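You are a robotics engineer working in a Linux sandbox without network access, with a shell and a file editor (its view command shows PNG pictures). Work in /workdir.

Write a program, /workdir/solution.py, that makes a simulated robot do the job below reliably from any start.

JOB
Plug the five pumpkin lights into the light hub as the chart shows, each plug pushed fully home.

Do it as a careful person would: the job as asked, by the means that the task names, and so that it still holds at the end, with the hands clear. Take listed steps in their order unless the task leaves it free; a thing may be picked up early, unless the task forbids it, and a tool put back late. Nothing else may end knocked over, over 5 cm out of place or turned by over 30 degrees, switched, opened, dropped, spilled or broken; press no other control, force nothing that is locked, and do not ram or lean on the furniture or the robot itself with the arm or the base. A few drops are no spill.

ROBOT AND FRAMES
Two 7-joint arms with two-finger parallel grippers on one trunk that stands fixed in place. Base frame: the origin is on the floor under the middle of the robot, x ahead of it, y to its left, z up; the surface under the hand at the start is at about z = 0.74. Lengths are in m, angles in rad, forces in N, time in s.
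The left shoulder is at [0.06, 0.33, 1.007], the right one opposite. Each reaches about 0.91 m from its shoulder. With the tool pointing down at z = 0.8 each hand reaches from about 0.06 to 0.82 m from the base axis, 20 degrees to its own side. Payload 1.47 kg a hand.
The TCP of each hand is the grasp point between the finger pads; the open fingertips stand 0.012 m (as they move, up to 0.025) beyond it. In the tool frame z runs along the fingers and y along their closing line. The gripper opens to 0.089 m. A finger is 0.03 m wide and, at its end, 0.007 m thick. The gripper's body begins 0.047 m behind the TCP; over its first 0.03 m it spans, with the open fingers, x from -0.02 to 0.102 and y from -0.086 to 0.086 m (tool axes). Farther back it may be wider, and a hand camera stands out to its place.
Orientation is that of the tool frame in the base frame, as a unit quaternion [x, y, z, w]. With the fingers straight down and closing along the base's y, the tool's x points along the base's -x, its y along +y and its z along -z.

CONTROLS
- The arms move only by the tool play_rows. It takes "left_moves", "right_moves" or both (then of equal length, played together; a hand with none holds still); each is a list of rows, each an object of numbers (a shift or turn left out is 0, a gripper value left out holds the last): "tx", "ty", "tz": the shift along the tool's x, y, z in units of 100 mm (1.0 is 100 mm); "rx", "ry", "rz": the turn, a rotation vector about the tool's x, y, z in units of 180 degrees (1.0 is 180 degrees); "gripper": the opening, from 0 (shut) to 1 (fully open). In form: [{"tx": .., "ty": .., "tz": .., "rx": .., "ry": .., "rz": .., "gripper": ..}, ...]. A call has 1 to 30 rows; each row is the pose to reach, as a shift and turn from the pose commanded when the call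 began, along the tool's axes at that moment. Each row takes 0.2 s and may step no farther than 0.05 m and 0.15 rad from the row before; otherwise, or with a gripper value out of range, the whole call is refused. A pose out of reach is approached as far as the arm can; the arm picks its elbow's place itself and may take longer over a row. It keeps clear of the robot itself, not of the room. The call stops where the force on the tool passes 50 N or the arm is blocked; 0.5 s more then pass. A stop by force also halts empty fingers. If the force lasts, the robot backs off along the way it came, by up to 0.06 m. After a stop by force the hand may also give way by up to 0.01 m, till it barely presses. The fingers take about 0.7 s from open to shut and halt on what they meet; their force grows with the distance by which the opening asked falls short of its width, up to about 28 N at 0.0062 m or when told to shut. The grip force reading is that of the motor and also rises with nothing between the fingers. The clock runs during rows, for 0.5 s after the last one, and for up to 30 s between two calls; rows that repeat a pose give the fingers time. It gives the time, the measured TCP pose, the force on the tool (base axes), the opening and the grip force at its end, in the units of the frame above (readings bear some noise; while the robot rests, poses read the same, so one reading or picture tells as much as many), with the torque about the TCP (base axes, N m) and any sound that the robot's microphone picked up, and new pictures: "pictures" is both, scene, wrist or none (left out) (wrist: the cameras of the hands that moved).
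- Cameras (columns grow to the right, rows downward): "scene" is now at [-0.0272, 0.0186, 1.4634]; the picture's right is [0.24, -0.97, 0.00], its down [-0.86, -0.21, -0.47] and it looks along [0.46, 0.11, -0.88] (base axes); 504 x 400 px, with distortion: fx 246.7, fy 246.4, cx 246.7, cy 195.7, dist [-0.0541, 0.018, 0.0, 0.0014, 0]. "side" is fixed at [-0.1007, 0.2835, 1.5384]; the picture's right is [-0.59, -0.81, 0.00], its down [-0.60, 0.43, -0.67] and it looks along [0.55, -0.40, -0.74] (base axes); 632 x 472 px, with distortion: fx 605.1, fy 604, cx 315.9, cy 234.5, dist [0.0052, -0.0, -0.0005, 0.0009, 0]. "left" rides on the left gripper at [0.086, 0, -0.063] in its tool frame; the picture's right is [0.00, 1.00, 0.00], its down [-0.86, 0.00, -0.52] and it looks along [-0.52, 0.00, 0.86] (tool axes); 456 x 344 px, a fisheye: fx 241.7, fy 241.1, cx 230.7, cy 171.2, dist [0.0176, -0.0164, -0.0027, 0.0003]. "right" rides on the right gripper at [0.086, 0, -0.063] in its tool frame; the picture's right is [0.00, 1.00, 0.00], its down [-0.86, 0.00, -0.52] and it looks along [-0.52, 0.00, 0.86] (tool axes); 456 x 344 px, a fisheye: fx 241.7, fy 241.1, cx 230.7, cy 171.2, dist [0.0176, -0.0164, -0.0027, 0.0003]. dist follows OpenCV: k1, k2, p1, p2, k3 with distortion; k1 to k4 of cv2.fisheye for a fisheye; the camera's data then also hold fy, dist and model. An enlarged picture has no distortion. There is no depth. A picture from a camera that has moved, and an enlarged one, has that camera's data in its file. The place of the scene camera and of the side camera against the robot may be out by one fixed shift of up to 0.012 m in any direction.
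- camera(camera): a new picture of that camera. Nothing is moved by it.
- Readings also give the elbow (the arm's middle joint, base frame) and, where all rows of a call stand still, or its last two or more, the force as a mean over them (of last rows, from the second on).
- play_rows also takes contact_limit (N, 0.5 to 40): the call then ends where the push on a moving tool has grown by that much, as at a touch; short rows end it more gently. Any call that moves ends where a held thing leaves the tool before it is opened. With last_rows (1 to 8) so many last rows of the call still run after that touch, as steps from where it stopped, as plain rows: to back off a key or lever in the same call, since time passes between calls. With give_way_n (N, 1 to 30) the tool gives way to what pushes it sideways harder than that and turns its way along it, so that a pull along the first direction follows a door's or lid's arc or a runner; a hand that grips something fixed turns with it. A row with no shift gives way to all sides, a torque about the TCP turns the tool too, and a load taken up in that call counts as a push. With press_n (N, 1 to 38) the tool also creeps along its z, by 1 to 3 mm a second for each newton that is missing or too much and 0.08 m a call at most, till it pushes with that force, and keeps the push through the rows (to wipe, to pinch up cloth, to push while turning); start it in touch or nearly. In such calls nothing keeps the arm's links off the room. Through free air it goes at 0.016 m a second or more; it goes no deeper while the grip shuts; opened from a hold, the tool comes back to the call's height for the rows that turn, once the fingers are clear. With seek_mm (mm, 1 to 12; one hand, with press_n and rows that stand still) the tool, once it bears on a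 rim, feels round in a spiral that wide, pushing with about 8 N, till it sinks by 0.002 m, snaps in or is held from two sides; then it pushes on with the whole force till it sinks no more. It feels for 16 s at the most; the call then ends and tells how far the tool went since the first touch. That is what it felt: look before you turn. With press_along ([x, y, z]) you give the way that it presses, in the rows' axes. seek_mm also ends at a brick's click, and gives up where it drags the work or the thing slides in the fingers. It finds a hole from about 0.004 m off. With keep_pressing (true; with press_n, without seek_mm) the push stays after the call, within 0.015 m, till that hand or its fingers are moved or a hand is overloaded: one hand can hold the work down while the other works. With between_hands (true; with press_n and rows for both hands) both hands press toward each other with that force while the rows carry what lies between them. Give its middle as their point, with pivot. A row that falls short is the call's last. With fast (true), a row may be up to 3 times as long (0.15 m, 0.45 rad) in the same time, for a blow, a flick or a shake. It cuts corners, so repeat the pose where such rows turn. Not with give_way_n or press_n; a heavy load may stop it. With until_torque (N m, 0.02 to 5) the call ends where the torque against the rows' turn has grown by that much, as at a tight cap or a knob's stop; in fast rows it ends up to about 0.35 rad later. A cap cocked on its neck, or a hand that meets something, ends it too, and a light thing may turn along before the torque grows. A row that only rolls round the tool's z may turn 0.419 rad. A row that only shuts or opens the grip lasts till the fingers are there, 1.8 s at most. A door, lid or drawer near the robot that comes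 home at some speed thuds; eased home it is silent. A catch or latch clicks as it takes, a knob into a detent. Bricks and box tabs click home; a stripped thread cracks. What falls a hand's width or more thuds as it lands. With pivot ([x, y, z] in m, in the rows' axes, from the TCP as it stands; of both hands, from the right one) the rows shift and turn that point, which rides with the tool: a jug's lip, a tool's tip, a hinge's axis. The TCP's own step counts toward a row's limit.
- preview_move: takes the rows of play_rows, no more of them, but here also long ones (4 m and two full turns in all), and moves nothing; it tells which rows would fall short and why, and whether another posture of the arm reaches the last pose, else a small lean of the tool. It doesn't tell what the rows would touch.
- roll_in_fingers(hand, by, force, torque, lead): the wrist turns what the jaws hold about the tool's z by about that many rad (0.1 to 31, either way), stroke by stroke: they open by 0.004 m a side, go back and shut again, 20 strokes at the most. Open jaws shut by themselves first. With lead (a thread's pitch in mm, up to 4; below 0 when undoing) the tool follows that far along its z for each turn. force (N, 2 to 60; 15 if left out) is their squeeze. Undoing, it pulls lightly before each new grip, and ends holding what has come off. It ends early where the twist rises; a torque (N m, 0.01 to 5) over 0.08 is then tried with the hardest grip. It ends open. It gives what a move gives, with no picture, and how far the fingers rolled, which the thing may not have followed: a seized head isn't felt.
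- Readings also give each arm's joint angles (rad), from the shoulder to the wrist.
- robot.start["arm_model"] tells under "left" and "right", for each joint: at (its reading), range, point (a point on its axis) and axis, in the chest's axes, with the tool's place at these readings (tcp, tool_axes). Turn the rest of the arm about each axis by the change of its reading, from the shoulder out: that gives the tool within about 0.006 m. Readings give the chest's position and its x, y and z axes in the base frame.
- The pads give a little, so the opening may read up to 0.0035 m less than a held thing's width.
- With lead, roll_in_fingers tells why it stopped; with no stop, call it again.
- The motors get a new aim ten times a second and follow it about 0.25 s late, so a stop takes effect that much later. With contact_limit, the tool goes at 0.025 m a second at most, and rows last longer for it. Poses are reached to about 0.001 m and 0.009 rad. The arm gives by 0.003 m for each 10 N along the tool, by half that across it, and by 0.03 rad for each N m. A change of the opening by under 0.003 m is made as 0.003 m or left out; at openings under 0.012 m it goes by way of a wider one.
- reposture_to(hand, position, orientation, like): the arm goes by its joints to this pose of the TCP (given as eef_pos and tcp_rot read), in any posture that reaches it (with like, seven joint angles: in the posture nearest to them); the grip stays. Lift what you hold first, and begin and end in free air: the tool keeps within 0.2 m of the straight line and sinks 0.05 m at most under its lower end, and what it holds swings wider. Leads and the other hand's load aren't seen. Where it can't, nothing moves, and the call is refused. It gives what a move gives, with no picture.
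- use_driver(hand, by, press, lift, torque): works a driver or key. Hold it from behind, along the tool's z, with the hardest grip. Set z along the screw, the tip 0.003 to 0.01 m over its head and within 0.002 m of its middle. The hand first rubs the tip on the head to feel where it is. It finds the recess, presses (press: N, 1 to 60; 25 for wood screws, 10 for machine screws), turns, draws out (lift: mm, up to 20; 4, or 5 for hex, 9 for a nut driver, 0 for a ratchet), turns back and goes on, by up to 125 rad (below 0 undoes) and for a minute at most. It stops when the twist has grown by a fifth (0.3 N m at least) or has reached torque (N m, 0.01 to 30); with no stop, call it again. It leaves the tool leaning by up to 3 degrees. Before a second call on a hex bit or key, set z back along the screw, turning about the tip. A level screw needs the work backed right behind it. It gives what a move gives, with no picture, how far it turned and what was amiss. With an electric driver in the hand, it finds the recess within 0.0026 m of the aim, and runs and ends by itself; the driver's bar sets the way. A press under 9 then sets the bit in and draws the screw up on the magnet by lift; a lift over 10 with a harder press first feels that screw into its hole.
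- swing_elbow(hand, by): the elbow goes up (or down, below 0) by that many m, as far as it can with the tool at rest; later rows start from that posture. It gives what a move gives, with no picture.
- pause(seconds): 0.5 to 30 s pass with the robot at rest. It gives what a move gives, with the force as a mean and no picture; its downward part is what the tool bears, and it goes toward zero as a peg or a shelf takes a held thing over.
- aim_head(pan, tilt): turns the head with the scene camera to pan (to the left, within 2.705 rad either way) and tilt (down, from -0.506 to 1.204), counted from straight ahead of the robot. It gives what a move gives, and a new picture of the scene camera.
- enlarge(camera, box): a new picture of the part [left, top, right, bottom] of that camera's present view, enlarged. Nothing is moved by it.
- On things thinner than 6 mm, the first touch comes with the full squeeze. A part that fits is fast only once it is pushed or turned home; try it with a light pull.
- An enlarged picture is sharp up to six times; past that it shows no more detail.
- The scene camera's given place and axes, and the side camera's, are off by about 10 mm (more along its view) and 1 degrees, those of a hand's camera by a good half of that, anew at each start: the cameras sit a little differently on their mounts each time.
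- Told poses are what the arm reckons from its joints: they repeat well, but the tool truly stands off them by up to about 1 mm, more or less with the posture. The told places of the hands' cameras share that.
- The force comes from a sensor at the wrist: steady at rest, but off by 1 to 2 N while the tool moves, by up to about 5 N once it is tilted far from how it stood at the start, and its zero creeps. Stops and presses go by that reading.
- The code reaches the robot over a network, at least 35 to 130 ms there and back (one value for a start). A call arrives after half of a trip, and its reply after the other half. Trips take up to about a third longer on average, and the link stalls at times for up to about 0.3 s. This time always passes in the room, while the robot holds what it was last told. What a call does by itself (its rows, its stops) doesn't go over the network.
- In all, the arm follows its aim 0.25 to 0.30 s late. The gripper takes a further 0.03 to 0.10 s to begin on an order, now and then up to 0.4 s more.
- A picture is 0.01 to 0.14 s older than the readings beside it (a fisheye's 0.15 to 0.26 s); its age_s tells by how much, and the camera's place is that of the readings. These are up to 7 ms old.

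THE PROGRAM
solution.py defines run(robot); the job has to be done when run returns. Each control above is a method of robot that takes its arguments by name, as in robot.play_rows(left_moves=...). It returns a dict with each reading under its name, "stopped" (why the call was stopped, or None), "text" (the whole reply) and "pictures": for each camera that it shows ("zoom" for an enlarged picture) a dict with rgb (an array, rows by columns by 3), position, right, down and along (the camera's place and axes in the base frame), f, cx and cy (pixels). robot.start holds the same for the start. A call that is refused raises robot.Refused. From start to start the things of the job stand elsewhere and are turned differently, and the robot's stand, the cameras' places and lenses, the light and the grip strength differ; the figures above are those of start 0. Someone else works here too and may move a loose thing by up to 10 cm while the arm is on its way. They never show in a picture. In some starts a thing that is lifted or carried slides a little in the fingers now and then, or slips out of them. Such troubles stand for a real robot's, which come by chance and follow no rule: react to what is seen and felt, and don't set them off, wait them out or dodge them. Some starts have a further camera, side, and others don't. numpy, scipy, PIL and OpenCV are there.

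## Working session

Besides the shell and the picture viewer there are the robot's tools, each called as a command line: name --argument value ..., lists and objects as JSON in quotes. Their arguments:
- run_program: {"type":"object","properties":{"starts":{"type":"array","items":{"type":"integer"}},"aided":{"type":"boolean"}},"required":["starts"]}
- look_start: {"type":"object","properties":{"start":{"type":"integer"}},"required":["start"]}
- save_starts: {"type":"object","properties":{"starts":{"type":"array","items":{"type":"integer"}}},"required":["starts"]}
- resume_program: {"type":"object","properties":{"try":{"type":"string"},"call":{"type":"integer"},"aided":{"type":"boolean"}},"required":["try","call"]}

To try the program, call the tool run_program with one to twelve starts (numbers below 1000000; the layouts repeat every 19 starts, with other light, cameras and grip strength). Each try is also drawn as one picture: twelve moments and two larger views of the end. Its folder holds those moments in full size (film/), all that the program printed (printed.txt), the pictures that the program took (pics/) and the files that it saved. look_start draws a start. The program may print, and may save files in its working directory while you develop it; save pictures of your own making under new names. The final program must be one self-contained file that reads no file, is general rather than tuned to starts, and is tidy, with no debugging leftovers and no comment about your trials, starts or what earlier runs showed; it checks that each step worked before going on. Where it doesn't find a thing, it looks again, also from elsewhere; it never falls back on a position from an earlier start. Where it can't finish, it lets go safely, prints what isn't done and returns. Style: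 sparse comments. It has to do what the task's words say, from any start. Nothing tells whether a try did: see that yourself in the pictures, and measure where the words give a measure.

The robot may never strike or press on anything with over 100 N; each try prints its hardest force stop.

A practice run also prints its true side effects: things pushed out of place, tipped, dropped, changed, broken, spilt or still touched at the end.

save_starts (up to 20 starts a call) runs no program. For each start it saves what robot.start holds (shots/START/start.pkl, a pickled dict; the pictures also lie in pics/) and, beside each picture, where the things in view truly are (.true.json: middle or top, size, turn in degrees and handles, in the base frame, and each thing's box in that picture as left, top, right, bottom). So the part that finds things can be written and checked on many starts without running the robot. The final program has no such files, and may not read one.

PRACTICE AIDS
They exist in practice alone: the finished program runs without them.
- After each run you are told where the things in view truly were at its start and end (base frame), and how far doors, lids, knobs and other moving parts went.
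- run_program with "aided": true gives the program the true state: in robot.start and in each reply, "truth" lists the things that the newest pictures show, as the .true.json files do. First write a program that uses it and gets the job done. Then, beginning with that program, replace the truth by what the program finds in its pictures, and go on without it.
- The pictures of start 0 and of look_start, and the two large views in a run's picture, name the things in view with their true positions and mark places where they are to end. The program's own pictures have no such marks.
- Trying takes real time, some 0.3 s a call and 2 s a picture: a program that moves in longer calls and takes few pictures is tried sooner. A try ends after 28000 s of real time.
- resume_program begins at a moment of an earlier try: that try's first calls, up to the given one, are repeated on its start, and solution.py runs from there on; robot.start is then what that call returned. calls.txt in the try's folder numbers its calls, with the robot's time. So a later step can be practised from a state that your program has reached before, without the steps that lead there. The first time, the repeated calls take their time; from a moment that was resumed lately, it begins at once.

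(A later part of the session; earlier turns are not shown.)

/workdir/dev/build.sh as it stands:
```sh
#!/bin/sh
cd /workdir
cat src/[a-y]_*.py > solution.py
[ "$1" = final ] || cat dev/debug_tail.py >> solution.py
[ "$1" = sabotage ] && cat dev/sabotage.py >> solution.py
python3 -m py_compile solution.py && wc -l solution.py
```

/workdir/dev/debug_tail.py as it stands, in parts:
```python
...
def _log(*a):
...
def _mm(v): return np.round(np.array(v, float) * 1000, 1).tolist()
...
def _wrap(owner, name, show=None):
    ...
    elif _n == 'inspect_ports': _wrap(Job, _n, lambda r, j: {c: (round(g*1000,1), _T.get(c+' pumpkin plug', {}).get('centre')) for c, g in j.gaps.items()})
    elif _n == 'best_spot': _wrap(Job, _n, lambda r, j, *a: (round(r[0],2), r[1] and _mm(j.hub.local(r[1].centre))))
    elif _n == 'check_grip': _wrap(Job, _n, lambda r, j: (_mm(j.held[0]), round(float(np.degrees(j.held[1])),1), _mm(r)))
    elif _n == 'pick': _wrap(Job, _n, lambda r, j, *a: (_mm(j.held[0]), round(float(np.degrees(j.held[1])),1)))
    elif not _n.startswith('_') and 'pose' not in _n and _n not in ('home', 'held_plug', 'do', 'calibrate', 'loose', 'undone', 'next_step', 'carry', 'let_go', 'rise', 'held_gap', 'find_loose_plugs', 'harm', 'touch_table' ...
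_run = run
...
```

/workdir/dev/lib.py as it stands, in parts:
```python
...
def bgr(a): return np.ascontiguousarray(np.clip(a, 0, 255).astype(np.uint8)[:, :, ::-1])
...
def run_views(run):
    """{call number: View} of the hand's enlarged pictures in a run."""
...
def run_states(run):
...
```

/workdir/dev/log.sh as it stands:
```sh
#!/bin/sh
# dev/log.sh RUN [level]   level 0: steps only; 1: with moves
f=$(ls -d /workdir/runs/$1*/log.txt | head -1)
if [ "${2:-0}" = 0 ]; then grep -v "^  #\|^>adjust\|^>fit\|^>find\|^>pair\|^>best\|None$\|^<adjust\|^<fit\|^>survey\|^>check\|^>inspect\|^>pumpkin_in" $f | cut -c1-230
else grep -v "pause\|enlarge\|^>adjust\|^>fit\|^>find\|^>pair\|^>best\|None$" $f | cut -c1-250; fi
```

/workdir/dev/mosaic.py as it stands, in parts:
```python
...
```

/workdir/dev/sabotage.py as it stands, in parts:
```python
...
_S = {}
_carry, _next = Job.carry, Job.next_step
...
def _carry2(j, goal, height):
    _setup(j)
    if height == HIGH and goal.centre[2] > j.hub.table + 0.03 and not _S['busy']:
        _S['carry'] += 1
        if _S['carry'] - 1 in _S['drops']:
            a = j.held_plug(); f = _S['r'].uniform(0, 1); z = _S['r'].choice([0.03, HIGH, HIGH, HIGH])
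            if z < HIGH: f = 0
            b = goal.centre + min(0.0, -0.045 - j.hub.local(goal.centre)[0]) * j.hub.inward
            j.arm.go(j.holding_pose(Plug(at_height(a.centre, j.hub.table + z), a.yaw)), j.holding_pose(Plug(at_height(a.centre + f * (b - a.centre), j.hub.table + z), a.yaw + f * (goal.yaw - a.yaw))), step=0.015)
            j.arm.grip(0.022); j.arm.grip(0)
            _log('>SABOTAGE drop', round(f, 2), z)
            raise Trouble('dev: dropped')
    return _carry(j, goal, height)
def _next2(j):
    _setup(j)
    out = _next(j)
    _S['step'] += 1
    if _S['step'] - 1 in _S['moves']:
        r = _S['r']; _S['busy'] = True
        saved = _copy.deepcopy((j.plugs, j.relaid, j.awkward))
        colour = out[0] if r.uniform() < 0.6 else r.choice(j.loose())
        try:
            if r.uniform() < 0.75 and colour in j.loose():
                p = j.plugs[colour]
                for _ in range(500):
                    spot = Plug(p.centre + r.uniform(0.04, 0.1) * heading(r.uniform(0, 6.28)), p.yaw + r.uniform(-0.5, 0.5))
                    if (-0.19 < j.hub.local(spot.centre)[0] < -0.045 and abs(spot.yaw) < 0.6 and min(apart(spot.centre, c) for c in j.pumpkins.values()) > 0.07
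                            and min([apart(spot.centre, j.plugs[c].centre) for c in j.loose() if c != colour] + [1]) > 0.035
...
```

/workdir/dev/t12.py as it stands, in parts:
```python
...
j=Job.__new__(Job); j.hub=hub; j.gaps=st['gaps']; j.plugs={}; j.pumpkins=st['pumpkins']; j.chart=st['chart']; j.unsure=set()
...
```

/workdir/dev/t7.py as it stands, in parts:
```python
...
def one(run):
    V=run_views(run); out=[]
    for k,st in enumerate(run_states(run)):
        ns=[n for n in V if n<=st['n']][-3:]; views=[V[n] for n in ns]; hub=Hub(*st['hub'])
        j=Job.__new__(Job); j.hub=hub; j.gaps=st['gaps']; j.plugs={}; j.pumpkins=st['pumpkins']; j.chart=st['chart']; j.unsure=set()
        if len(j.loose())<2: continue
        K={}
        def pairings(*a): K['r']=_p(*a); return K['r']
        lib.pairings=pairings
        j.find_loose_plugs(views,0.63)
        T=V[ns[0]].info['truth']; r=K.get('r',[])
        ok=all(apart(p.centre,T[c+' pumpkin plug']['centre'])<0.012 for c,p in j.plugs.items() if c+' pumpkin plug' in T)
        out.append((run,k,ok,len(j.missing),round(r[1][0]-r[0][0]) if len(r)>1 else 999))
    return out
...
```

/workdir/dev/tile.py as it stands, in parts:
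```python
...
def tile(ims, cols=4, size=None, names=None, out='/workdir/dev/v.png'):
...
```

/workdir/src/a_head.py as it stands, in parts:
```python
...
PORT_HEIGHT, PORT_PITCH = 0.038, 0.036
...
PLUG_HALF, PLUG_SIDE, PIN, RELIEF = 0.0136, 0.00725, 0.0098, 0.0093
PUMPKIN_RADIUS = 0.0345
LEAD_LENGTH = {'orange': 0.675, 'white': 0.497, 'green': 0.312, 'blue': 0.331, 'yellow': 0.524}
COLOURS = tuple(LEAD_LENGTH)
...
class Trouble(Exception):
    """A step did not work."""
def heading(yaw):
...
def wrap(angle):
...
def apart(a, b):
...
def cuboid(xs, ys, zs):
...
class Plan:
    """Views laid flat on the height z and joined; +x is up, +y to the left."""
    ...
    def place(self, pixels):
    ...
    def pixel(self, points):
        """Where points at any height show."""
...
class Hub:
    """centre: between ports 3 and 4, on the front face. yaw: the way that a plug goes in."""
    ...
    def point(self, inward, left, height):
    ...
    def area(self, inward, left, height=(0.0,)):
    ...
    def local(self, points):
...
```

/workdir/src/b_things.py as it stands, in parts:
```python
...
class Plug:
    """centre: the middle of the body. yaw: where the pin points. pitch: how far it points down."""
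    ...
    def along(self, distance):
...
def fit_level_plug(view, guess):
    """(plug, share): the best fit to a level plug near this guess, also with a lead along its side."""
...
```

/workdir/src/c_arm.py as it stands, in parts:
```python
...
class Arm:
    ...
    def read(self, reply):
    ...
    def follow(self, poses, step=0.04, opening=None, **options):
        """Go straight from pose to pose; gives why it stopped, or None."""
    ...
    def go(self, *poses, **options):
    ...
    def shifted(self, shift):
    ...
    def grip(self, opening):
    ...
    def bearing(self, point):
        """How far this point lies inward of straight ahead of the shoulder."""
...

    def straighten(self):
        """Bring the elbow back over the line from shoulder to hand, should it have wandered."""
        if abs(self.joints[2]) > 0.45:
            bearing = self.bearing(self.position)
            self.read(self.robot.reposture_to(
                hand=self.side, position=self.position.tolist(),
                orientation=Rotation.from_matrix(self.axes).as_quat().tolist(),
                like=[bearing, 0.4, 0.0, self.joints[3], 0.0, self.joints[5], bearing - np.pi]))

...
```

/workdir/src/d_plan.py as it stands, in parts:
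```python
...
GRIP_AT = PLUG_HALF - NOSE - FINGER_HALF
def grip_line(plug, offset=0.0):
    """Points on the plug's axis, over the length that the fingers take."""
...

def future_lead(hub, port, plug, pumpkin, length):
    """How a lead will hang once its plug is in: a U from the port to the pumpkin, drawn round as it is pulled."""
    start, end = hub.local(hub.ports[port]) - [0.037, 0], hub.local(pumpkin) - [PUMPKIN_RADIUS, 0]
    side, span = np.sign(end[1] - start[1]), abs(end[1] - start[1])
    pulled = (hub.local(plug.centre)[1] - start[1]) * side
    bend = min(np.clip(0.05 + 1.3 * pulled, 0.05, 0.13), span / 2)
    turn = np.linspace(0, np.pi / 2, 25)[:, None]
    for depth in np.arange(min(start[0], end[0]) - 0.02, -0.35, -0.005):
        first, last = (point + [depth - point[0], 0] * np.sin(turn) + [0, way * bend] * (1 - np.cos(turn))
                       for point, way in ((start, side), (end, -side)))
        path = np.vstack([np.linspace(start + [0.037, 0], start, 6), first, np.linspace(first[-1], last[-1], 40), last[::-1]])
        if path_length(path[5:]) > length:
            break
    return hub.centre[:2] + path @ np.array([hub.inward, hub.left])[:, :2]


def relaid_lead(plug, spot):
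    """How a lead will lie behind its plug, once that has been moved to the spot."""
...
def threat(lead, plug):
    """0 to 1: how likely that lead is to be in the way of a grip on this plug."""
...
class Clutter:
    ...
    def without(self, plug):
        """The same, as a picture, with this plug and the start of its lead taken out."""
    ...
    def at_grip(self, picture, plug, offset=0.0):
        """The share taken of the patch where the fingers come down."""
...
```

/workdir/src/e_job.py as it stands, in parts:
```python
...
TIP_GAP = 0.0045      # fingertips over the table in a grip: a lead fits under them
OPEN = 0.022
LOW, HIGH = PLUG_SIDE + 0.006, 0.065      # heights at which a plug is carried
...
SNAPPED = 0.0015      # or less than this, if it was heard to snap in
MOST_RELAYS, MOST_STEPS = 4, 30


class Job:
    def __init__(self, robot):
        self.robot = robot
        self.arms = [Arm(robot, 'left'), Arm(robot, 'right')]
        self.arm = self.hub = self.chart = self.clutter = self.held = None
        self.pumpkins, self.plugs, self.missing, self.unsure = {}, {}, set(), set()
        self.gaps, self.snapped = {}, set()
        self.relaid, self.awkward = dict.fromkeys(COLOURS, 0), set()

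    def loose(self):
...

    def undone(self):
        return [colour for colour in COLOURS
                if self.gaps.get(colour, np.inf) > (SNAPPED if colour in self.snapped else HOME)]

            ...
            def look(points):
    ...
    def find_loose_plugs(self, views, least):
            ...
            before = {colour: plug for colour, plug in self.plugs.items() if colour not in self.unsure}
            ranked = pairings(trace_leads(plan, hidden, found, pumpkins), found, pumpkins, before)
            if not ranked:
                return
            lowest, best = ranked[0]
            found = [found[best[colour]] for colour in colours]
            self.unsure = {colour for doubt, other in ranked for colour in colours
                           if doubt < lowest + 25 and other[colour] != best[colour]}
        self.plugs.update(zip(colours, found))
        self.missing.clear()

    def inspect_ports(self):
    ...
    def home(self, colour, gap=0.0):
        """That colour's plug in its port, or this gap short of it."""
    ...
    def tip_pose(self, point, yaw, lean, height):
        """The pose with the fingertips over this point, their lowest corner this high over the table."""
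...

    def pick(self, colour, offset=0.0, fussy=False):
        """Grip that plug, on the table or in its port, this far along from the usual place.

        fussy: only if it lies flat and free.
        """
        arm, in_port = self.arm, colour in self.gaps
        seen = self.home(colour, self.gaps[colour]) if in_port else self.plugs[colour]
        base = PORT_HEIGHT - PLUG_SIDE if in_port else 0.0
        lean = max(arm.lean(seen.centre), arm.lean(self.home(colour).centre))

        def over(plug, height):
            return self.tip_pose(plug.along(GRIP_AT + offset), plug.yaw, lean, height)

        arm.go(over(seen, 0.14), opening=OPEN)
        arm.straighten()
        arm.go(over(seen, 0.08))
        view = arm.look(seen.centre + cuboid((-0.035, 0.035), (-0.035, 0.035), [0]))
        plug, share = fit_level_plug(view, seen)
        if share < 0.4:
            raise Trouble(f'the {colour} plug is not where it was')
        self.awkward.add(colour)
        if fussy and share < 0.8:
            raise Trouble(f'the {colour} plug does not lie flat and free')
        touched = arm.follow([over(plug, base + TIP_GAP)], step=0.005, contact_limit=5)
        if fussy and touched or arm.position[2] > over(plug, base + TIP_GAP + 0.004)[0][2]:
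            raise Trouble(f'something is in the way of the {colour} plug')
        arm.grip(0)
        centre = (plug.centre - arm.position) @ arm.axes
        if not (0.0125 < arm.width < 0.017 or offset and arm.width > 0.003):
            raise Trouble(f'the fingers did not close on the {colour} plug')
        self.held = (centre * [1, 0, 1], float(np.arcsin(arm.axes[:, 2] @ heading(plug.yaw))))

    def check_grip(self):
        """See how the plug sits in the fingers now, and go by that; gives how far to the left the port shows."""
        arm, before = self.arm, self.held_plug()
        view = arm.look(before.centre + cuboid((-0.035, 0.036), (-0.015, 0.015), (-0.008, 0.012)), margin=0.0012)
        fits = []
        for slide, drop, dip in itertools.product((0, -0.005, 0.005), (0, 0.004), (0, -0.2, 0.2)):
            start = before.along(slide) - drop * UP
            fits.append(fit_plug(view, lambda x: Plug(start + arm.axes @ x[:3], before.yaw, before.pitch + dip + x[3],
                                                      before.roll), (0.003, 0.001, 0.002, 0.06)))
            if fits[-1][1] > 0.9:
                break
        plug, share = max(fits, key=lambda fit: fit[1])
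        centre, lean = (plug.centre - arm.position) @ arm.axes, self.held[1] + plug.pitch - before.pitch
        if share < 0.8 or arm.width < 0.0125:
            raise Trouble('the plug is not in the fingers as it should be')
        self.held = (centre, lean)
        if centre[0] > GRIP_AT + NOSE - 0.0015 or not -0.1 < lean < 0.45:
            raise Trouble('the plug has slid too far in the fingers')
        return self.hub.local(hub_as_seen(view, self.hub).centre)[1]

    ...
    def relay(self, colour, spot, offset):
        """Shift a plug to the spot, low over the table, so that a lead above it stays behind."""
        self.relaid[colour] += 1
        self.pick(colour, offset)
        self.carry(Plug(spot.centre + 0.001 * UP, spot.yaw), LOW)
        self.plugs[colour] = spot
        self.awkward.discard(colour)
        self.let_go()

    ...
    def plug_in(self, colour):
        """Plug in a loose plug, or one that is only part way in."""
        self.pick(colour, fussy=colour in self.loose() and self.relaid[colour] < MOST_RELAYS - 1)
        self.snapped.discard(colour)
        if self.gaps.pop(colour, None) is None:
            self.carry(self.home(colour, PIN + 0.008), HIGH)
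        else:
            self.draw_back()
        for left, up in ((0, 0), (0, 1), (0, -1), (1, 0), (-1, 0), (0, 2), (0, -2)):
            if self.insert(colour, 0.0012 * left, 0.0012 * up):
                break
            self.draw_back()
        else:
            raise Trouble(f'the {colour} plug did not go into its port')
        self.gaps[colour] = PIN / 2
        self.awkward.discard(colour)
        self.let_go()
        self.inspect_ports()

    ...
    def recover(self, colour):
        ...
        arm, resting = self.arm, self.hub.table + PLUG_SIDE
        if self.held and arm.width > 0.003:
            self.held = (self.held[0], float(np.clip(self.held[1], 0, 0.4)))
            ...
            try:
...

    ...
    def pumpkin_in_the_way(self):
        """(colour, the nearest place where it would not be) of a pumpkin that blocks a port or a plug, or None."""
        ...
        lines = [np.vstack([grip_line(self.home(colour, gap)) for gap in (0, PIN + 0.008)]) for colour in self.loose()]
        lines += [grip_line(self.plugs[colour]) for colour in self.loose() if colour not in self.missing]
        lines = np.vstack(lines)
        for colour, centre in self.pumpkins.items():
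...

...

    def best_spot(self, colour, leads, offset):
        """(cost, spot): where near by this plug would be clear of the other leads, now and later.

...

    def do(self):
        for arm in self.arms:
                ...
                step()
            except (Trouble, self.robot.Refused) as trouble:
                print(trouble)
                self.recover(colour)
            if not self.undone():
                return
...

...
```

run_program --starts '[38,39,40,41,43,46]' --aided true

```text
start 38: the program ran to its end; ended at 458 s after 307 calls; force stops 0; side effects: none; picture: runs/017_start38/film.png
truly, at the start (base frame, m): orange pumpkin lead middle [0.341, 0.234, 0.742]; orange pumpkin plug middle [0.455, 0.026, 0.747], turned -90.0 degrees; white pumpkin lead middle [0.356, 0.221, 0.742]; white pumpkin plug middle [0.435, 0.078, 0.747], turned -94.0 degrees; green pumpkin lead middle [0.364, 0.181, 0.743]; green pumpkin plug middle [0.425, 0.118, 0.747], turned -89.0 degrees; blue pumpkin lead middle [0.382, -0.14, 0.743]; blue pumpkin plug middle [0.444, -0.076, 0.747], turned -88.0 degrees; yellow pumpkin lead middle [0.297, -0.154, 0.741]; yellow pumpkin plug middle [0.398, -0.018, 0.747], turned -91.0 degrees; blue pumpkin light middle [0.523, -0.177, 0.776], turned -88.0 degrees; yellow pumpkin light middle [0.469, -0.264, 0.776], turned -91.0 degrees; plug chart middle [0.768, -0.069, 0.873], turned -69.0 degrees; green pumpkin light middle [0.497, 0.226, 0.776], turned -89.0 degrees; white pumpkin light middle [0.528, 0.315, 0.776], turned -94.0 degrees
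truly, at the end (base frame, m): orange pumpkin lead middle [0.365, 0.203, 0.746]; orange pumpkin plug middle [0.501, -0.024, 0.778], turned -90.0 degrees; white pumpkin lead middle [0.385, 0.216, 0.747]; white pumpkin plug middle [0.501, 0.084, 0.778], turned -90.0 degrees; green pumpkin lead middle [0.415, 0.111, 0.756]; green pumpkin plug middle [0.5, 0.012, 0.778], turned -91.0 degrees; blue pumpkin lead middle [0.424, -0.06, 0.754]; blue pumpkin plug middle [0.501, 0.048, 0.778], turned -90.0 degrees; yellow pumpkin lead middle [0.374, -0.063, 0.748]; yellow pumpkin plug middle [0.501, 0.12, 0.778], turned -89.0 degrees; orange pumpkin light middle [0.532, 0.405, 0.776], turned -90.0 degrees; white pumpkin light middle [0.528, 0.315, 0.776], turned -94.0 degrees; yellow pumpkin light middle [0.469, -0.264, 0.776], turned -91.0 degrees
dev: dropped
the orange plug is not where it was
the green plug is not where it was
dev: dropped
All five plugs are home.

start 39: the program ran to its end; ended at 753 s after 493 calls; force stops 0; side effects: none; picture: runs/017_start39/film.png
truly, at the start (base frame, m): orange pumpkin lead middle [0.484, 0.139, 0.743]; orange pumpkin plug middle [0.592, -0.071, 0.747], turned -93.0 degrees; white pumpkin lead middle [0.483, 0.096, 0.745]; white pumpkin plug middle [0.582, -0.032, 0.747], turned -86.0 degrees; green pumpkin lead middle [0.476, 0.06, 0.744]; green pumpkin plug middle [0.542, 0.002, 0.747], turned -84.0 degrees; blue pumpkin lead middle [0.477, -0.235, 0.745]; blue pumpkin plug middle [0.513, -0.154, 0.748], turned -71.0 degrees; yellow pumpkin lead middle [0.49, -0.233, 0.742]; yellow pumpkin plug middle [0.609, -0.114, 0.747], turned -99.0 degrees; green pumpkin light middle [0.605, 0.116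, 0.776], turned -84.0 degrees; white pumpkin light middle [0.64, 0.216, 0.776], turned -86.0 degrees; orange pumpkin light middle [0.682, 0.305, 0.776], turned -92.0 degrees; blue pumpkin light middle [0.626, -0.228, 0.776], turned -72.0 degrees
truly, at the end (base frame, m): orange pumpkin lead middle [0.513, 0.113, 0.746]; orange pumpkin plug middle [0.651, -0.124, 0.778], turned -90.0 degrees; white pumpkin lead middle [0.508, 0.076, 0.744]; white pumpkin plug middle [0.631, -0.011, 0.747], turned -65.0 degrees; green pumpkin lead middle [0.494, 0.051, 0.745]; green pumpkin plug middle [0.56, 0.073, 0.747], turned -12.0 degrees; blue pumpkin lead middle [0.494, -0.195, 0.744]; blue pumpkin plug middle [0.562, -0.147, 0.748], turned -107.0 degrees; yellow pumpkin lead middle [0.529, -0.171, 0.748]; yellow pumpkin plug middle [0.651, 0.02, 0.778], turned -89.0 degrees
the white plug does not lie flat and free
dev: dropped
dev: dropped
the right arm stopped: the pose is out of reach
the right arm stopped: the pose is out of reach
the right arm stopped: the pose is out of reach
the right arm stopped: the pose is out of reach
the right arm stopped: the pose is out of reach
the right arm stopped: the pose is out of reach
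the right arm stopped: the pose is out of reach
the right arm stopped: the pose is out of reach
the right arm stopped: the pose is out of reach
the right arm stopped: the pose is out of reach
the right arm stopped: the pose is out of reach
the right arm stopped: the pose is out of reach
the right arm stopped: the pose is out of reach
the right arm stopped: the pose is out of reach
the right arm stopped: the pose is out of reach
the right arm stopped: the pose is out of reach
the right arm stopped: the pose is out of reach
the right arm stopped: the pose is out of reach
the right arm stopped: the pose is out of reach
the right arm stopped: the pose is out of reach
Not plugged in: white, green, blue

start 40: the program ran to its end; ended at 856 s after 617 calls; force stops 0; side effects: none; picture: runs/017_start40/film.png
truly, at the start (base frame, m): orange pumpkin lead middle [0.375, 0.125, 0.742]; orange pumpkin plug middle [0.503, -0.074, 0.747], turned -87.0 degrees; white pumpkin lead middle [0.408, 0.099, 0.742]; white pumpkin plug middle [0.504, -0.034, 0.747], turned -88.0 degrees; green pumpkin lead middle [0.352, 0.087, 0.745]; green pumpkin plug middle [0.407, 0.017, 0.748], turned -96.0 degrees; blue pumpkin lead middle [0.353, -0.197, 0.744]; blue pumpkin plug middle [0.425, -0.144, 0.748], turned -97.0 degrees; yellow pumpkin lead middle [0.407, -0.256, 0.742]; yellow pumpkin plug middle [0.506, -0.12, 0.747], turned -90.0 degrees; blue pumpkin light middle [0.487, -0.254, 0.776], turned -97.0 degrees; green pumpkin light middle [0.49, 0.117, 0.776], turned -94.0 degrees; yellow pumpkin light middle [0.58, -0.365, 0.776], turned -90.0 degrees; white pumpkin light middle [0.568, 0.212, 0.776], turned -88.0 degrees; orange pumpkin light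 middle [0.554, 0.309, 0.776], turned -87.0 degrees; plug chart middle [0.753, -0.132, 0.873], turned -97.0 degrees
truly, at the end (base frame, m): orange pumpkin lead middle [0.395, 0.129, 0.746]; orange pumpkin plug middle [0.541, -0.006, 0.754], turned -84.0 degrees; white pumpkin lead middle [0.428, 0.103, 0.746]; white pumpkin plug middle [0.55, -0.016, 0.777], turned -90.0 degrees; green pumpkin lead middle [0.44, 0.002, 0.755]; green pumpkin plug middle [0.551, -0.088, 0.778], turned -90.0 degrees; blue pumpkin lead middle [0.433, -0.129, 0.751]; blue pumpkin plug middle [0.551, -0.052, 0.778], turned -90.0 degrees; yellow pumpkin lead middle [0.455, -0.161, 0.749]; yellow pumpkin plug middle [0.55, 0.02, 0.777], turned -90.0 degrees; yellow pumpkin light middle [0.58, -0.365, 0.776], turned -90.0 degrees
the orange plug is not where it was
dev: dropped
dev: dropped
something is in the way of the orange plug
something is in the way of the orange plug
something is in the way of the orange plug
something is in the way of the orange plug
something is in the way of the orange plug
something is in the way of the orange plug
something is in the way of the orange plug
something is in the way of the orange plug
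something is in the way of the orange plug
something is in the way of the orange plug
something is in the way of the orange plug
something is in the way of the orange plug
something is in the way of the orange plug
something is in the way of the orange plug
something is in the way of the orange plug
something is in the way of the orange plug
something is in the way of the orange plug
something is in the way of the orange plug
Not plugged in: orange

start 41: the program ran to its end; ended at 533 s after 363 calls; force stops 0; side effects: none; picture: runs/017_start41/film.png
truly, at the start (base frame, m): orange pumpkin lead middle [0.467, 0.27, 0.742]; orange pumpkin plug middle [0.606, 0.074, 0.747], turned -84.0 degrees; white pumpkin lead middle [0.488, 0.263, 0.743]; white pumpkin plug middle [0.575, 0.125, 0.747], turned -91.0 degrees; green pumpkin lead middle [0.484, 0.254, 0.744]; green pumpkin plug middle [0.52, 0.172, 0.748], turned -112.0 degrees; blue pumpkin lead middle [0.543, -0.09, 0.743]; blue pumpkin plug middle [0.599, -0.02, 0.747], turned -82.0 degrees; yellow pumpkin lead middle [0.47, -0.091, 0.742]; yellow pumpkin plug middle [0.584, 0.033, 0.747], turned -97.0 degrees; green pumpkin light middle [0.624, 0.251, 0.776], turned -108.0 degrees; white pumpkin light middle [0.655, 0.366, 0.776], turned -91.0 degrees; orange pumpkin light middle [0.64, 0.459, 0.776], turned -84.0 degrees; yellow pumpkin light middle [0.628, -0.22, 0.776], turned -97.0 degrees; blue pumpkin light middle [0.687, -0.113, 0.776], turned -82.0 degrees
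truly, at the end (base frame, m): orange pumpkin lead middle [0.495, 0.246, 0.746]; orange pumpkin plug middle [0.65, 0.026, 0.778], turned -90.0 degrees; white pumpkin lead middle [0.523, 0.26, 0.748]; white pumpkin plug middle [0.65, 0.134, 0.777], turned -90.0 degrees; green pumpkin lead middle [0.554, 0.154, 0.752]; green pumpkin plug middle [0.651, 0.062, 0.778], turned -90.0 degrees; blue pumpkin lead middle [0.579, -0.009, 0.754]; blue pumpkin plug middle [0.651, 0.098, 0.778], turned -90.0 degrees; yellow pumpkin lead middle [0.526, -0.015, 0.749]; yellow pumpkin plug middle [0.65, 0.17, 0.779], turned -90.0 degrees
the yellow plug is not where it was
dev: dropped
the green plug is not where it was
dev: dropped
All five plugs are home.

start 43: the program ran to its end; ended at 514 s after 333 calls; force stops 0; side effects: none; picture: runs/017_start43/film.png
truly, at the start (base frame, m): orange pumpkin lead middle [0.449, 0.185, 0.742]; orange pumpkin plug middle [0.57, -0.018, 0.747], turned -88.0 degrees; white pumpkin lead middle [0.479, 0.178, 0.742]; white pumpkin plug middle [0.553, 0.033, 0.747], turned -97.0 degrees; green pumpkin lead middle [0.507, 0.134, 0.743]; green pumpkin plug middle [0.565, 0.069, 0.747], turned -92.0 degrees; blue pumpkin lead middle [0.49, -0.186, 0.743]; blue pumpkin plug middle [0.554, -0.123, 0.747], turned -89.0 degrees; yellow pumpkin lead middle [0.467, -0.199, 0.742]; yellow pumpkin plug middle [0.573, -0.067, 0.747], turned -93.0 degrees; blue pumpkin light middle [0.63, -0.226, 0.776], turned -89.0 degrees; green pumpkin light middle [0.642, 0.174, 0.776], turned -92.0 degrees; yellow pumpkin light middle [0.635, -0.315, 0.776], turned -93.0 degrees; white pumpkin light middle [0.654, 0.266, 0.776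], turned -97.0 degrees; orange pumpkin light middle [0.634, 0.363, 0.776], turned -88.0 degrees
truly, at the end (base frame, m): orange pumpkin lead middle [0.47, 0.162, 0.746]; orange pumpkin plug middle [0.601, -0.074, 0.778], turned -90.0 degrees; white pumpkin lead middle [0.5, 0.17, 0.747]; white pumpkin plug middle [0.601, 0.034, 0.778], turned -90.0 degrees; green pumpkin lead middle [0.537, 0.069, 0.758]; green pumpkin plug middle [0.601, -0.038, 0.778], turned -90.0 degrees; blue pumpkin lead middle [0.528, -0.111, 0.751]; blue pumpkin plug middle [0.601, -0.002, 0.778], turned -90.0 degrees; yellow pumpkin lead middle [0.496, -0.096, 0.747]; yellow pumpkin plug middle [0.6, 0.069, 0.777], turned -88.0 degrees
dev: dropped
the orange plug is not where it was
dev: dropped
the right arm stopped: stopped in row 8 (right hand): the force on the tool changed by as much as was asked; the commanded pose now lies on the row's line, as far along as the tool got
the right arm stopped: stopped in row 9 (right hand): the force on the tool changed by as much as was asked; the commanded pose now lies on the row's line, as far along as the tool got
All five plugs are home.

start 46: the program ran to its end; ended at 474 s after 313 calls; force stops 0; side effects: none; picture: runs/017_start46/film.png
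truly, at the start (base frame, m): orange pumpkin lead middle [0.442, 0.185, 0.742]; orange pumpkin plug middle [0.555, -0.023, 0.747], turned -91.0 degrees; white pumpkin lead middle [0.514, 0.154, 0.742]; white pumpkin plug middle [0.608, 0.02, 0.747], turned -88.0 degrees; green pumpkin lead middle [0.484, 0.193, 0.744]; green pumpkin plug middle [0.505, 0.104, 0.748], turned -124.0 degrees; blue pumpkin lead middle [0.486, -0.162, 0.744]; blue pumpkin plug middle [0.562, -0.107, 0.747], turned -94.0 degrees; yellow pumpkin lead middle [0.49, -0.209, 0.743]; yellow pumpkin plug middle [0.585, -0.07, 0.747], turned -86.0 degrees; blue pumpkin light middle [0.618, -0.217, 0.776], turned -96.0 degrees; green pumpkin light middle [0.62, 0.163, 0.776], turned -118.0 degrees; white pumpkin light middle [0.674, 0.265, 0.776], turned -88.0 degrees; yellow pumpkin light middle [0.666, -0.313, 0.776], turned -89.0 degrees; orange pumpkin light middle [0.634, 0.355, 0.776], turned -91.0 degrees
truly, at the end (base frame, m): orange pumpkin lead middle [0.493, 0.152, 0.746]; orange pumpkin plug middle [0.65, -0.074, 0.778], turned -90.0 degrees; white pumpkin lead middle [0.532, 0.157, 0.747]; white pumpkin plug middle [0.651, 0.034, 0.778], turned -90.0 degrees; green pumpkin lead middle [0.556, 0.058, 0.754]; green pumpkin plug middle [0.651, -0.038, 0.777], turned -90.0 degrees; blue pumpkin lead middle [0.544, -0.097, 0.753]; blue pumpkin plug middle [0.651, -0.002, 0.778], turned -90.0 degrees; yellow pumpkin lead middle [0.543, -0.093, 0.748]; yellow pumpkin plug middle [0.651, 0.07, 0.778], turned -90.0 degrees
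dev: dropped
the green plug is not where it was
the orange plug is not where it was
dev: dropped
All five plugs are home.
```

```bash
cd /workdir && for s in 39 40; do dev/log.sh 017_start$s 0 | grep -v "<best\|<survey\|<find_pl\|^    o\[\|^>pick\|<check\|<insert\|<inspect\|^<pick" | sed -n '/SABOTAGE drop/,$p' | cut -c1-130 | head -34; echo; done; cat > dev/mos2.py <<'EOF'
from mosaic import *
ims=[];names=[]
for a in sys.argv[1:]:
    r,ks=a.split(':'); V=run_views(r); S=run_states(r)
    for k in eval(ks+','):
        st=S[k]; ns=[n for n in V if n<=st['n']][-3:]; hub=Hub(*st['hub'])
        plan=Plan([V[n] for n in ns],hub.table+0.005,hub.centre-[0.22,0.2,0],hub.centre+[0.03,0.2,0],0.001)
        im=bgr(plan.rgb*1.2)
        for c,(p,y) in st['plugs'].items():
            if c not in st['gaps']: cv2.putText(im,c[0].upper(),tuple((plan.pixel(p)+[-4,4]).astype(int).tolist()),0,0.4,(0,255,255),1)
        ims.append(im); names.append(f'{r} {k}')
tile(ims,3,names=names)
EOF
python3 dev/mos2.py 017_start39:-1 017_start40:-1 017_start43:-3
```

```text
>SABOTAGE drop 0.18 0.065
!plug_in Trouble('dev: dropped')
>recover white
    orange [592.8, -72.2, 747.5] [-3.2, 0.0, 0.0] true [0.592, -0.071, 0.747] -93.0
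    white [570.2, 22.8, 747.5] [23.2, 0.0, 0.0] true [0.569, 0.024, 0.747] -66.0
    green [532.1, 58.5, 747.5] [55.7, 0.0, 0.0] true [0.531, 0.059, 0.747] -35.0
    blue [513.6, -154.9, 747.5] [19.2, 0.0, 0.0] true [0.513, -0.154, 0.748] -71.0
    yellow [610.0, -114.8, 747.5] [-8.4, 0.0, 0.0] true [0.609, -0.114, 0.747] -99.0
>relay white 0.0
    orange [592.8, -72.1, 747.5] [-3.3, 0.0, 0.0] true [0.592, -0.071, 0.747] -93.0
    white [595.6, -19.2, 747.5] [0.6, 0.0, 0.0] true [0.595, -0.018, 0.747] -89.0
    green [544.0, 63.7, 747.5] [60.2, 0.0, 0.0] true [0.543, 0.064, 0.747] -30.0
    blue [513.7, -154.9, 747.5] [19.3, 0.0, 0.0] true [0.513, -0.154, 0.748] -71.0
    yellow [610.1, -114.7, 747.5] [-8.4, 0.0, 0.0] true [0.609, -0.114, 0.747] -99.0
>plug_in white
>SABOTAGE drop 0.69 0.065
!plug_in Trouble('dev: dropped')
>recover white
    orange [592.7, -72.1, 747.5] [-3.3, 0.0, 0.0] true [0.592, -0.071, 0.747] -93.0
    white [601.1, -20.0, 747.5] [6.2, 0.0, 0.0] true [0.6, -0.019, 0.747] -84.0
    green [556.4, 72.8, 747.5] [61.7, 0.0, 0.0] true [0.555, 0.073, 0.747] -28.0
    blue [513.6, -154.9, 747.5] [19.2, 0.0, 0.0] true [0.513, -0.154, 0.748] -71.0
    yellow [610.0, -114.7, 747.5] [-8.4, 0.0, 0.0] true [0.609, -0.114, 0.747] -99.0
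>relay blue 0.0
    orange [592.8, -72.1, 747.5] [-3.3, 0.0, 0.0] true [0.592, -0.071, 0.747] -93.0
    white [601.2, -19.9, 747.5] [6.2, 0.0, 0.0] true [0.6, -0.019, 0.747] -84.0
    green [556.4, 72.9, 747.5] [61.7, 0.0, 0.0] true [0.555, 0.073, 0.747] -28.0
    blue [544.7, -156.6, 747.5] [1.8, 0.0, 0.0] true [0.544, -0.156, 0.747] -89.0
    yellow [610.1, -114.7, 747.5] [-8.3, 0.0, 0.0] true [0.609, -0.114, 0.747] -99.0
>plug_in yellow
>insert yellow 0.0 0.0
    orange [592.9, -71.9, 747.5] [-3.2, 0.0, 0.0] true [0.592, -0.071, 0.747] -93.0
    white [601.3, -19.7, 747.5] [6.2, 0.0, 0.0] true [0.6, -0.019, 0.747] -84.0
    green [556.5, 73.0, 747.5] [61.7, 0.0, 0.0] true [0.555, 0.073, 0.747] -28.0

>SABOTAGE drop 0.15 0.065
!plug_in Trouble('dev: dropped')
>recover blue
    orange [471.2, -3.7, 747.9] [27.0, 0.0, 0.0] true [0.47, -0.004, 0.749] -64.0
    green [414.0, 40.9, 747.9] [5.4, 0.0, 0.0] true [0.414, 0.041, 0.748] -85.0
    blue [483.0, -48.8, 747.9] [12.0, 0.0, 0.0] true [0.482, -0.049, 0.747] -79.0
>relay blue 0.0
    orange [494.3, 0.2, 747.9] [23.1, 0.0, 0.0] true [0.492, -0.001, 0.75] -68.0
    green [414.5, 41.2, 747.9] [5.3, 0.0, 0.0] true [0.414, 0.041, 0.748] -85.0
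    blue [504.5, -49.0, 747.9] [2.4, 0.0, 0.0] true [0.503, -0.049, 0.747] -88.0
>plug_in blue
>SABOTAGE drop 0.92 0.065
!plug_in Trouble('dev: dropped')
>recover blue
    orange [510.2, -4.1, 747.9] [22.3, 0.0, 0.0] true [0.509, -0.004, 0.751] -73.0
    green [414.7, 40.9, 747.9] [6.2, 0.0, 0.0] true [0.414, 0.041, 0.748] -84.0
    blue [512.2, -54.3, 747.9] [4.6, 0.0, 0.0] true [0.511, -0.055, 0.747] -86.0
>relay blue 0.0
    orange [510.0, -3.3, 747.9] [16.7, 0.0, 0.0] true [0.508, -0.004, 0.751] -75.0
    green [414.5, 40.8, 747.9] [5.9, 0.0, 0.0] true [0.414, 0.041, 0.748] -84.0
    blue [493.6, -43.2, 747.9] [9.4, 0.0, 0.0] true [0.493, -0.043, 0.747] -81.0
>plug_in blue
>insert blue 0.0 0.0
    orange [548.5, -6.7, 747.9] [-4.8, 0.0, 0.0] true [0.54, -0.007, 0.754] -85.0
    green [418.1, 40.4, 747.9] [8.3, 0.0, 0.0] true [0.417, 0.04, 0.748] -82.0
>relay green 0.012
    orange [543.4, -6.7, 747.9] [1.6, 0.0, 0.0] true [0.54, -0.007, 0.754] -85.0
    green [432.5, 39.7, 747.9] [1.8, 0.0, 0.0] true [0.432, 0.04, 0.748] -89.0
>plug_in green
>insert green 0.0 0.0
    orange [543.0, -6.6, 747.9] [3.1, 0.0, 0.0] true [0.54, -0.007, 0.754] -85.0
>relay orange 0.0
!pick Trouble('something is in the way of the orange plug')
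!relay Trouble('something is in the way of the orange plug')
```

View /workdir/dev/v.png

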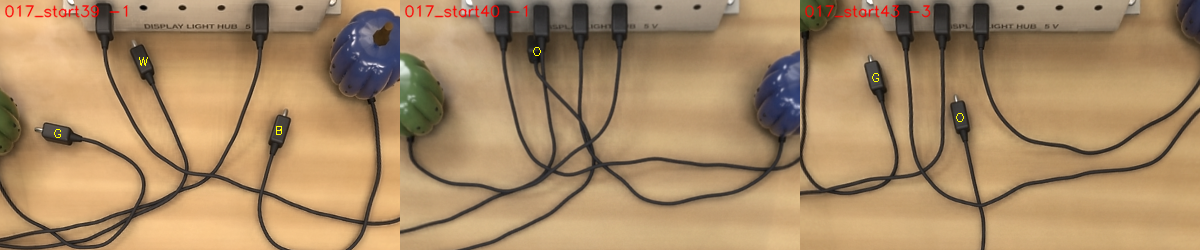

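```bash
cd /workdir && python3 - <<'EOF'
def sub(path, old, new):
    s = open(path).read()
    assert s.count(old) == 1, (path, old, s.count(old))
    open(path, 'w').write(s.replace(old, new))
C, D, E = 'src/c_arm.py', 'src/d_plan.py', 'src/e_job.py'
sub(C, '''    def straighten(self):''', '''    def nearest_yaw(self, point, yaw):
        """The heading nearest to yaw that the wrist can take over this point."""
        return -self.outward * min(-self.outward * yaw, self.bearing(point) + 0.45)

    def straighten(self):''')
sub(D, '''def future_lead(''', '''def finger_room(plug, offset, obstacles):
    """How much room to spare fingers on this plug have from each of the obstacles (x, y, margin)."""
    return np.linalg.norm(grip_line(plug, offset)[:, None] - obstacles[:, :2], axis=-1).min(0) - obstacles[:, 2]


def future_lead(''')
sub(E, "MOST_RELAYS, MOST_STEPS = 4, 30\n", """MOST_RELAYS, MOST_STEPS = 4, 30
# Places along a plug, and along its lead, by which it can be shifted; and how poor a hold each gives.
HOLDS = {0.0: 0.0, 0.012: 0.02, -0.012: 0.02, -0.022: 0.035, -0.045: 0.13, -0.07: 0.17}
""")
sub(E, "        self.relaid, self.awkward = dict.fromkeys(COLOURS, 0), set()\n", "        self.relaid, self.failed = dict.fromkeys(COLOURS, 0), dict.fromkeys(COLOURS, 0)\n")
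sub(E, """        self.plugs.update(zip(colours, found))
""", """        self.plugs.update(zip(colours, found))
        self.failed.update(dict.fromkeys(self.missing, 0))
""")
s = open(E).read()
a, b = s.index("    def pick(self"), s.index("    def check_grip")
s = s[:a] + '''    def pick(self, colour, offset=0.0, fussy=False):
        """Grip that plug, on the table or in its port, this far along from the usual place.

        fussy: only if it lies flat and free. A plug that lies too much askew for the wrist is turned by the jaws.
        """
        arm, in_port = self.arm, colour in self.gaps
        seen = self.home(colour, self.gaps[colour]) if in_port else self.plugs[colour]
        depth = TIP_GAP + PORT_HEIGHT - PLUG_SIDE if in_port else TIP_GAP if offset > -0.03 else 0.001
        lean = max(arm.lean(seen.centre), arm.lean(self.home(colour).centre))
        skew = arm.nearest_yaw(seen.centre, seen.yaw) - seen.yaw

        def over(plug, height):
            return self.tip_pose(plug.along(GRIP_AT + offset), plug.yaw + skew, lean, height)

        arm.go(over(seen, 0.14), opening=OPEN + 0.03 * abs(np.sin(skew)))
        arm.straighten()
        arm.go(over(seen, 0.08))
        plug, share = fit_level_plug(arm.look(seen.centre + cuboid((-0.035, 0.035), (-0.035, 0.035), [0])), seen)
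        if share < 0.4 and offset > -0.03:
            raise Trouble(f'the {colour} plug is not where it was')
        if fussy and (share < 0.8 or abs(skew) > 0.1):
            raise Trouble(f'the {colour} plug does not lie straight, flat and free')
        plug = plug if share > 0.4 else seen
        touched = arm.follow([over(plug, depth)], step=0.005, contact_limit=5)
        if fussy and touched or arm.position[2] > over(plug, depth + 0.004)[0][2]:
            raise Trouble(f'something is in the way of the {colour} plug')
        arm.grip(0)
        if not (0.0125 < arm.width < 0.017 or offset and arm.width > 0.001):
            raise Trouble(f'the fingers did not close on the {colour} plug')
        centre = (plug.centre - arm.position) @ arm.axes
        self.held = (centre * [1, 0, 1], float(np.arcsin(arm.axes[:, 2] @ heading(plug.yaw + skew))))

''' + s[b:]
a, b = s.index("    def best_spot"), s.index("    def do(self)")
s = s[:a] + '''    def obstacles(self, colour):
        """Rows of (x, y, margin): what fingers on that colour's loose plug have to keep away from."""
        rows = [(*centre[:2], PUMPKIN_RADIUS + 0.022) for centre in self.pumpkins.values()]
        rows += [(*self.plugs[other].along(step)[:2], 0.028)
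                 for other in set(self.lying()) - {colour} for step in (-0.018, -0.004, 0.01)]
        rows += [(*self.home(other).along(step)[:2], 0.032) for other in self.gaps for step in (-0.024, -0.01)]
        return np.array(rows)

    def best_hold(self, colour):
        """Where to grip that plug to shift it: the freest place, or the next one after each failure."""
        plug, obstacles = self.plugs[colour], self.obstacles(colour)
        picture = self.clutter.without(plug)
        ranked = sorted(HOLDS, key=lambda offset: HOLDS[offset] + self.clutter.at_grip(picture, plug, offset)
                        - 8 * min(finger_room(plug, offset, obstacles).min(), 0))
        return ranked[max(self.failed[colour] - 1, 0) % len(ranked)]

    def best_relay(self, colour, leads):
        """(cost, step): a shift to a spot near by where that plug is clear of the other leads, now and later."""
        hub, plug, offset = self.hub, self.plugs[colour], self.best_hold(colour)
        picture, obstacles = self.clutter.without(plug), self.obstacles(colour)
        least = np.minimum(finger_room(plug, offset, obstacles), 0) - 0.001
        lefts = hub.local(plug.centre)[1] + np.arange(-0.09, 0.091, 0.006)
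        best = (np.inf, None)
        for centre in hub.area(np.arange(-0.17, -0.04, 0.01), lefts, [PLUG_SIDE]):
            spot, move = Plug(centre, hub.yaw), centre - plug.centre
            if (apart(centre, plug.centre) < 0.015 or finger_room(spot, 0.0, obstacles).min() < 0.002
                    or apart(centre, self.pumpkins[colour]) > LEAD_LENGTH[colour] - 0.07):
                continue
            way = [Plug(plug.centre + share * move, plug.yaw + share * wrap(hub.yaw - plug.yaw))
                   for share in np.linspace(0.2, 1, 6)]
            if any((finger_room(there, offset, obstacles) < least).any() for there in way):
                continue
            cost = 10 * self.clutter.at_grip(picture, spot) + 5 * apart(centre, plug.centre)
            cost += 3 * max(self.clutter.at_grip(picture, there, offset) for there in way)
            cost += sum(self.harm(lead, colour, spot) + threat(relaid_lead(plug, spot), self.plugs[other])
                        for other, lead in leads.items() if other != colour)
            if offset and move @ plug.axes[:, 0] * np.sign(offset) < 0.015:
                cost += 0.6      # it would go further under the lead that covers it
            if cost < best[0]:
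                best = (cost, functools.partial(self.relay, colour, spot, offset))
        return best

    def next_step(self):
        """(colour, step): a plug that is free and whose lead will hinder no other goes in; else one is shifted."""
        for colour in set(self.undone()) - set(self.loose()):
            return colour, functools.partial(self.plug_in, colour)
        blocking = self.pumpkin_in_the_way()
        if blocking:
            return blocking[0], functools.partial(self.shift_pumpkin, *blocking)
        plugs = {colour: self.plugs[colour] for colour in self.lying()}
        if not plugs:
            raise Trouble('no plug was found for: ' + ', '.join(self.missing))
        leads = {colour: future_lead(self.hub, self.chart[colour], plug, self.pumpkins[colour], LEAD_LENGTH[colour])
                 for colour, plug in plugs.items()}
        for colour in sorted(self.unsure & set(plugs), key=self.relaid.get):
            step = self.best_relay(colour, leads)[1]
            if step and self.relaid[colour] + self.failed[colour] < 2:
                return colour, step
        self.unsure.clear()

        harm = {colour: {other: self.harm(leads[colour], other, plugs[other]) for other in plugs if other != colour}
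                for colour in plugs}
        cover = {colour: min(self.clutter.at_grip(self.clutter.without(plug), plug) / 0.03 + self.failed[colour], 1)
                 for colour, plug in plugs.items()}
        cost = {colour: sum(harm[colour].values()) + cover[colour] for colour in plugs}
        choices = [(cost[colour], colour, functools.partial(self.plug_in, colour)) for colour in plugs]
        for colour in plugs if min(cost.values()) > 0.25 else ():
            if self.relaid[colour] < MOST_RELAYS:
                price, step = self.best_relay(colour, leads)
                after = min(cost[other] - harm[other].get(colour, cover[colour]) for other in plugs)
                choices.append((after + 0.5 * price, colour, step))
        return min(choices, key=lambda choice: choice[0] + 0.3 * self.failed[choice[1]])[1:]

''' + s[b:]
open(E, 'w').write(s)
sub(E, """    def undone(self):""", """    def lying(self):
        return [colour for colour in self.loose() if colour not in self.missing]

    def undone(self):""")
sub(E, "for colour in self.loose() if colour not in self.missing]\n        lines = np", "for colour in self.lying()]\n        lines = np")
sub(E, """        self.relaid[colour] += 1
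        self.pick(colour, offset)
""", """        self.pick(colour, offset)
""")
sub(E, """        self.plugs[colour] = spot
        self.awkward.discard(colour)
""", """        self.plugs[colour] = spot
        self.relaid[colour] += 1
""")
sub(E, "        self.awkward.discard(colour)\n", "")
sub(E, "fussy=colour in self.loose() and self.relaid[colour] < MOST_RELAYS - 1)", "fussy=colour in self.loose() and self.failed[colour] < 2)")
sub(E, """                step()
            except (Trouble, self.robot.Refused) as trouble:
                print(trouble)
""", """                step()
                self.failed[colour] = 0
            except (Trouble, self.robot.Refused) as trouble:
                print(trouble)
                self.failed[colour] += 1
""")
sub(E, "if self.held and arm.width > 0.003:", "if self.held and arm.width > 0.001:")
T='dev/debug_tail.py'
sub(T, "elif _n == 'best_spot': _wrap(Job, _n, lambda r, j, *a: (round(r[0],2), r[1] and _mm(j.hub.local(r[1].centre))))", "elif _n == 'best_relay': _wrap(Job, _n, lambda r, j, *a: (a[0], round(float(r[0]),2), r[1] and (_mm(j.hub.local(r[1].args[1].centre)), r[1].args[2])))")
sub(T, "'harm', 'touch_table')", "'harm', 'touch_table', 'lying', 'obstacles', 'best_hold')")
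s=open('dev/sabotage.py').read().replace('j.awkward','j.failed')
s=s.replace("            if z < HIGH: f = 0\n", """            if z < HIGH: f = 0
            if _S['r'].uniform() < 0.4:
                _carry(j, Plug(goal.centre + [0.005, _S['r'].uniform(-0.006, 0.006), 0], goal.yaw), height); j.arm.grip(0.022); j.arm.grip(0)
                _log('>SABOTAGE drop at port'); raise Trouble('dev: dropped at port')
""")
open('dev/sabotage.py','w').write(s)
for f in ('dev/t7.py','dev/t12.py'):
    s=open(f).read().replace("j.unsure=set()","j.unsure=set(); j.failed={}"); open(f,'w').write(s)
EOF
dev/build.sh sabotage; dev/log.sh 017_start43 1 | grep -B12 -A8 '^!plug_in Trouble(.the right' | cut -c1-180 | grep -v "^<fit\|^<best" | head -50
```

```text
1407 solution.py
```

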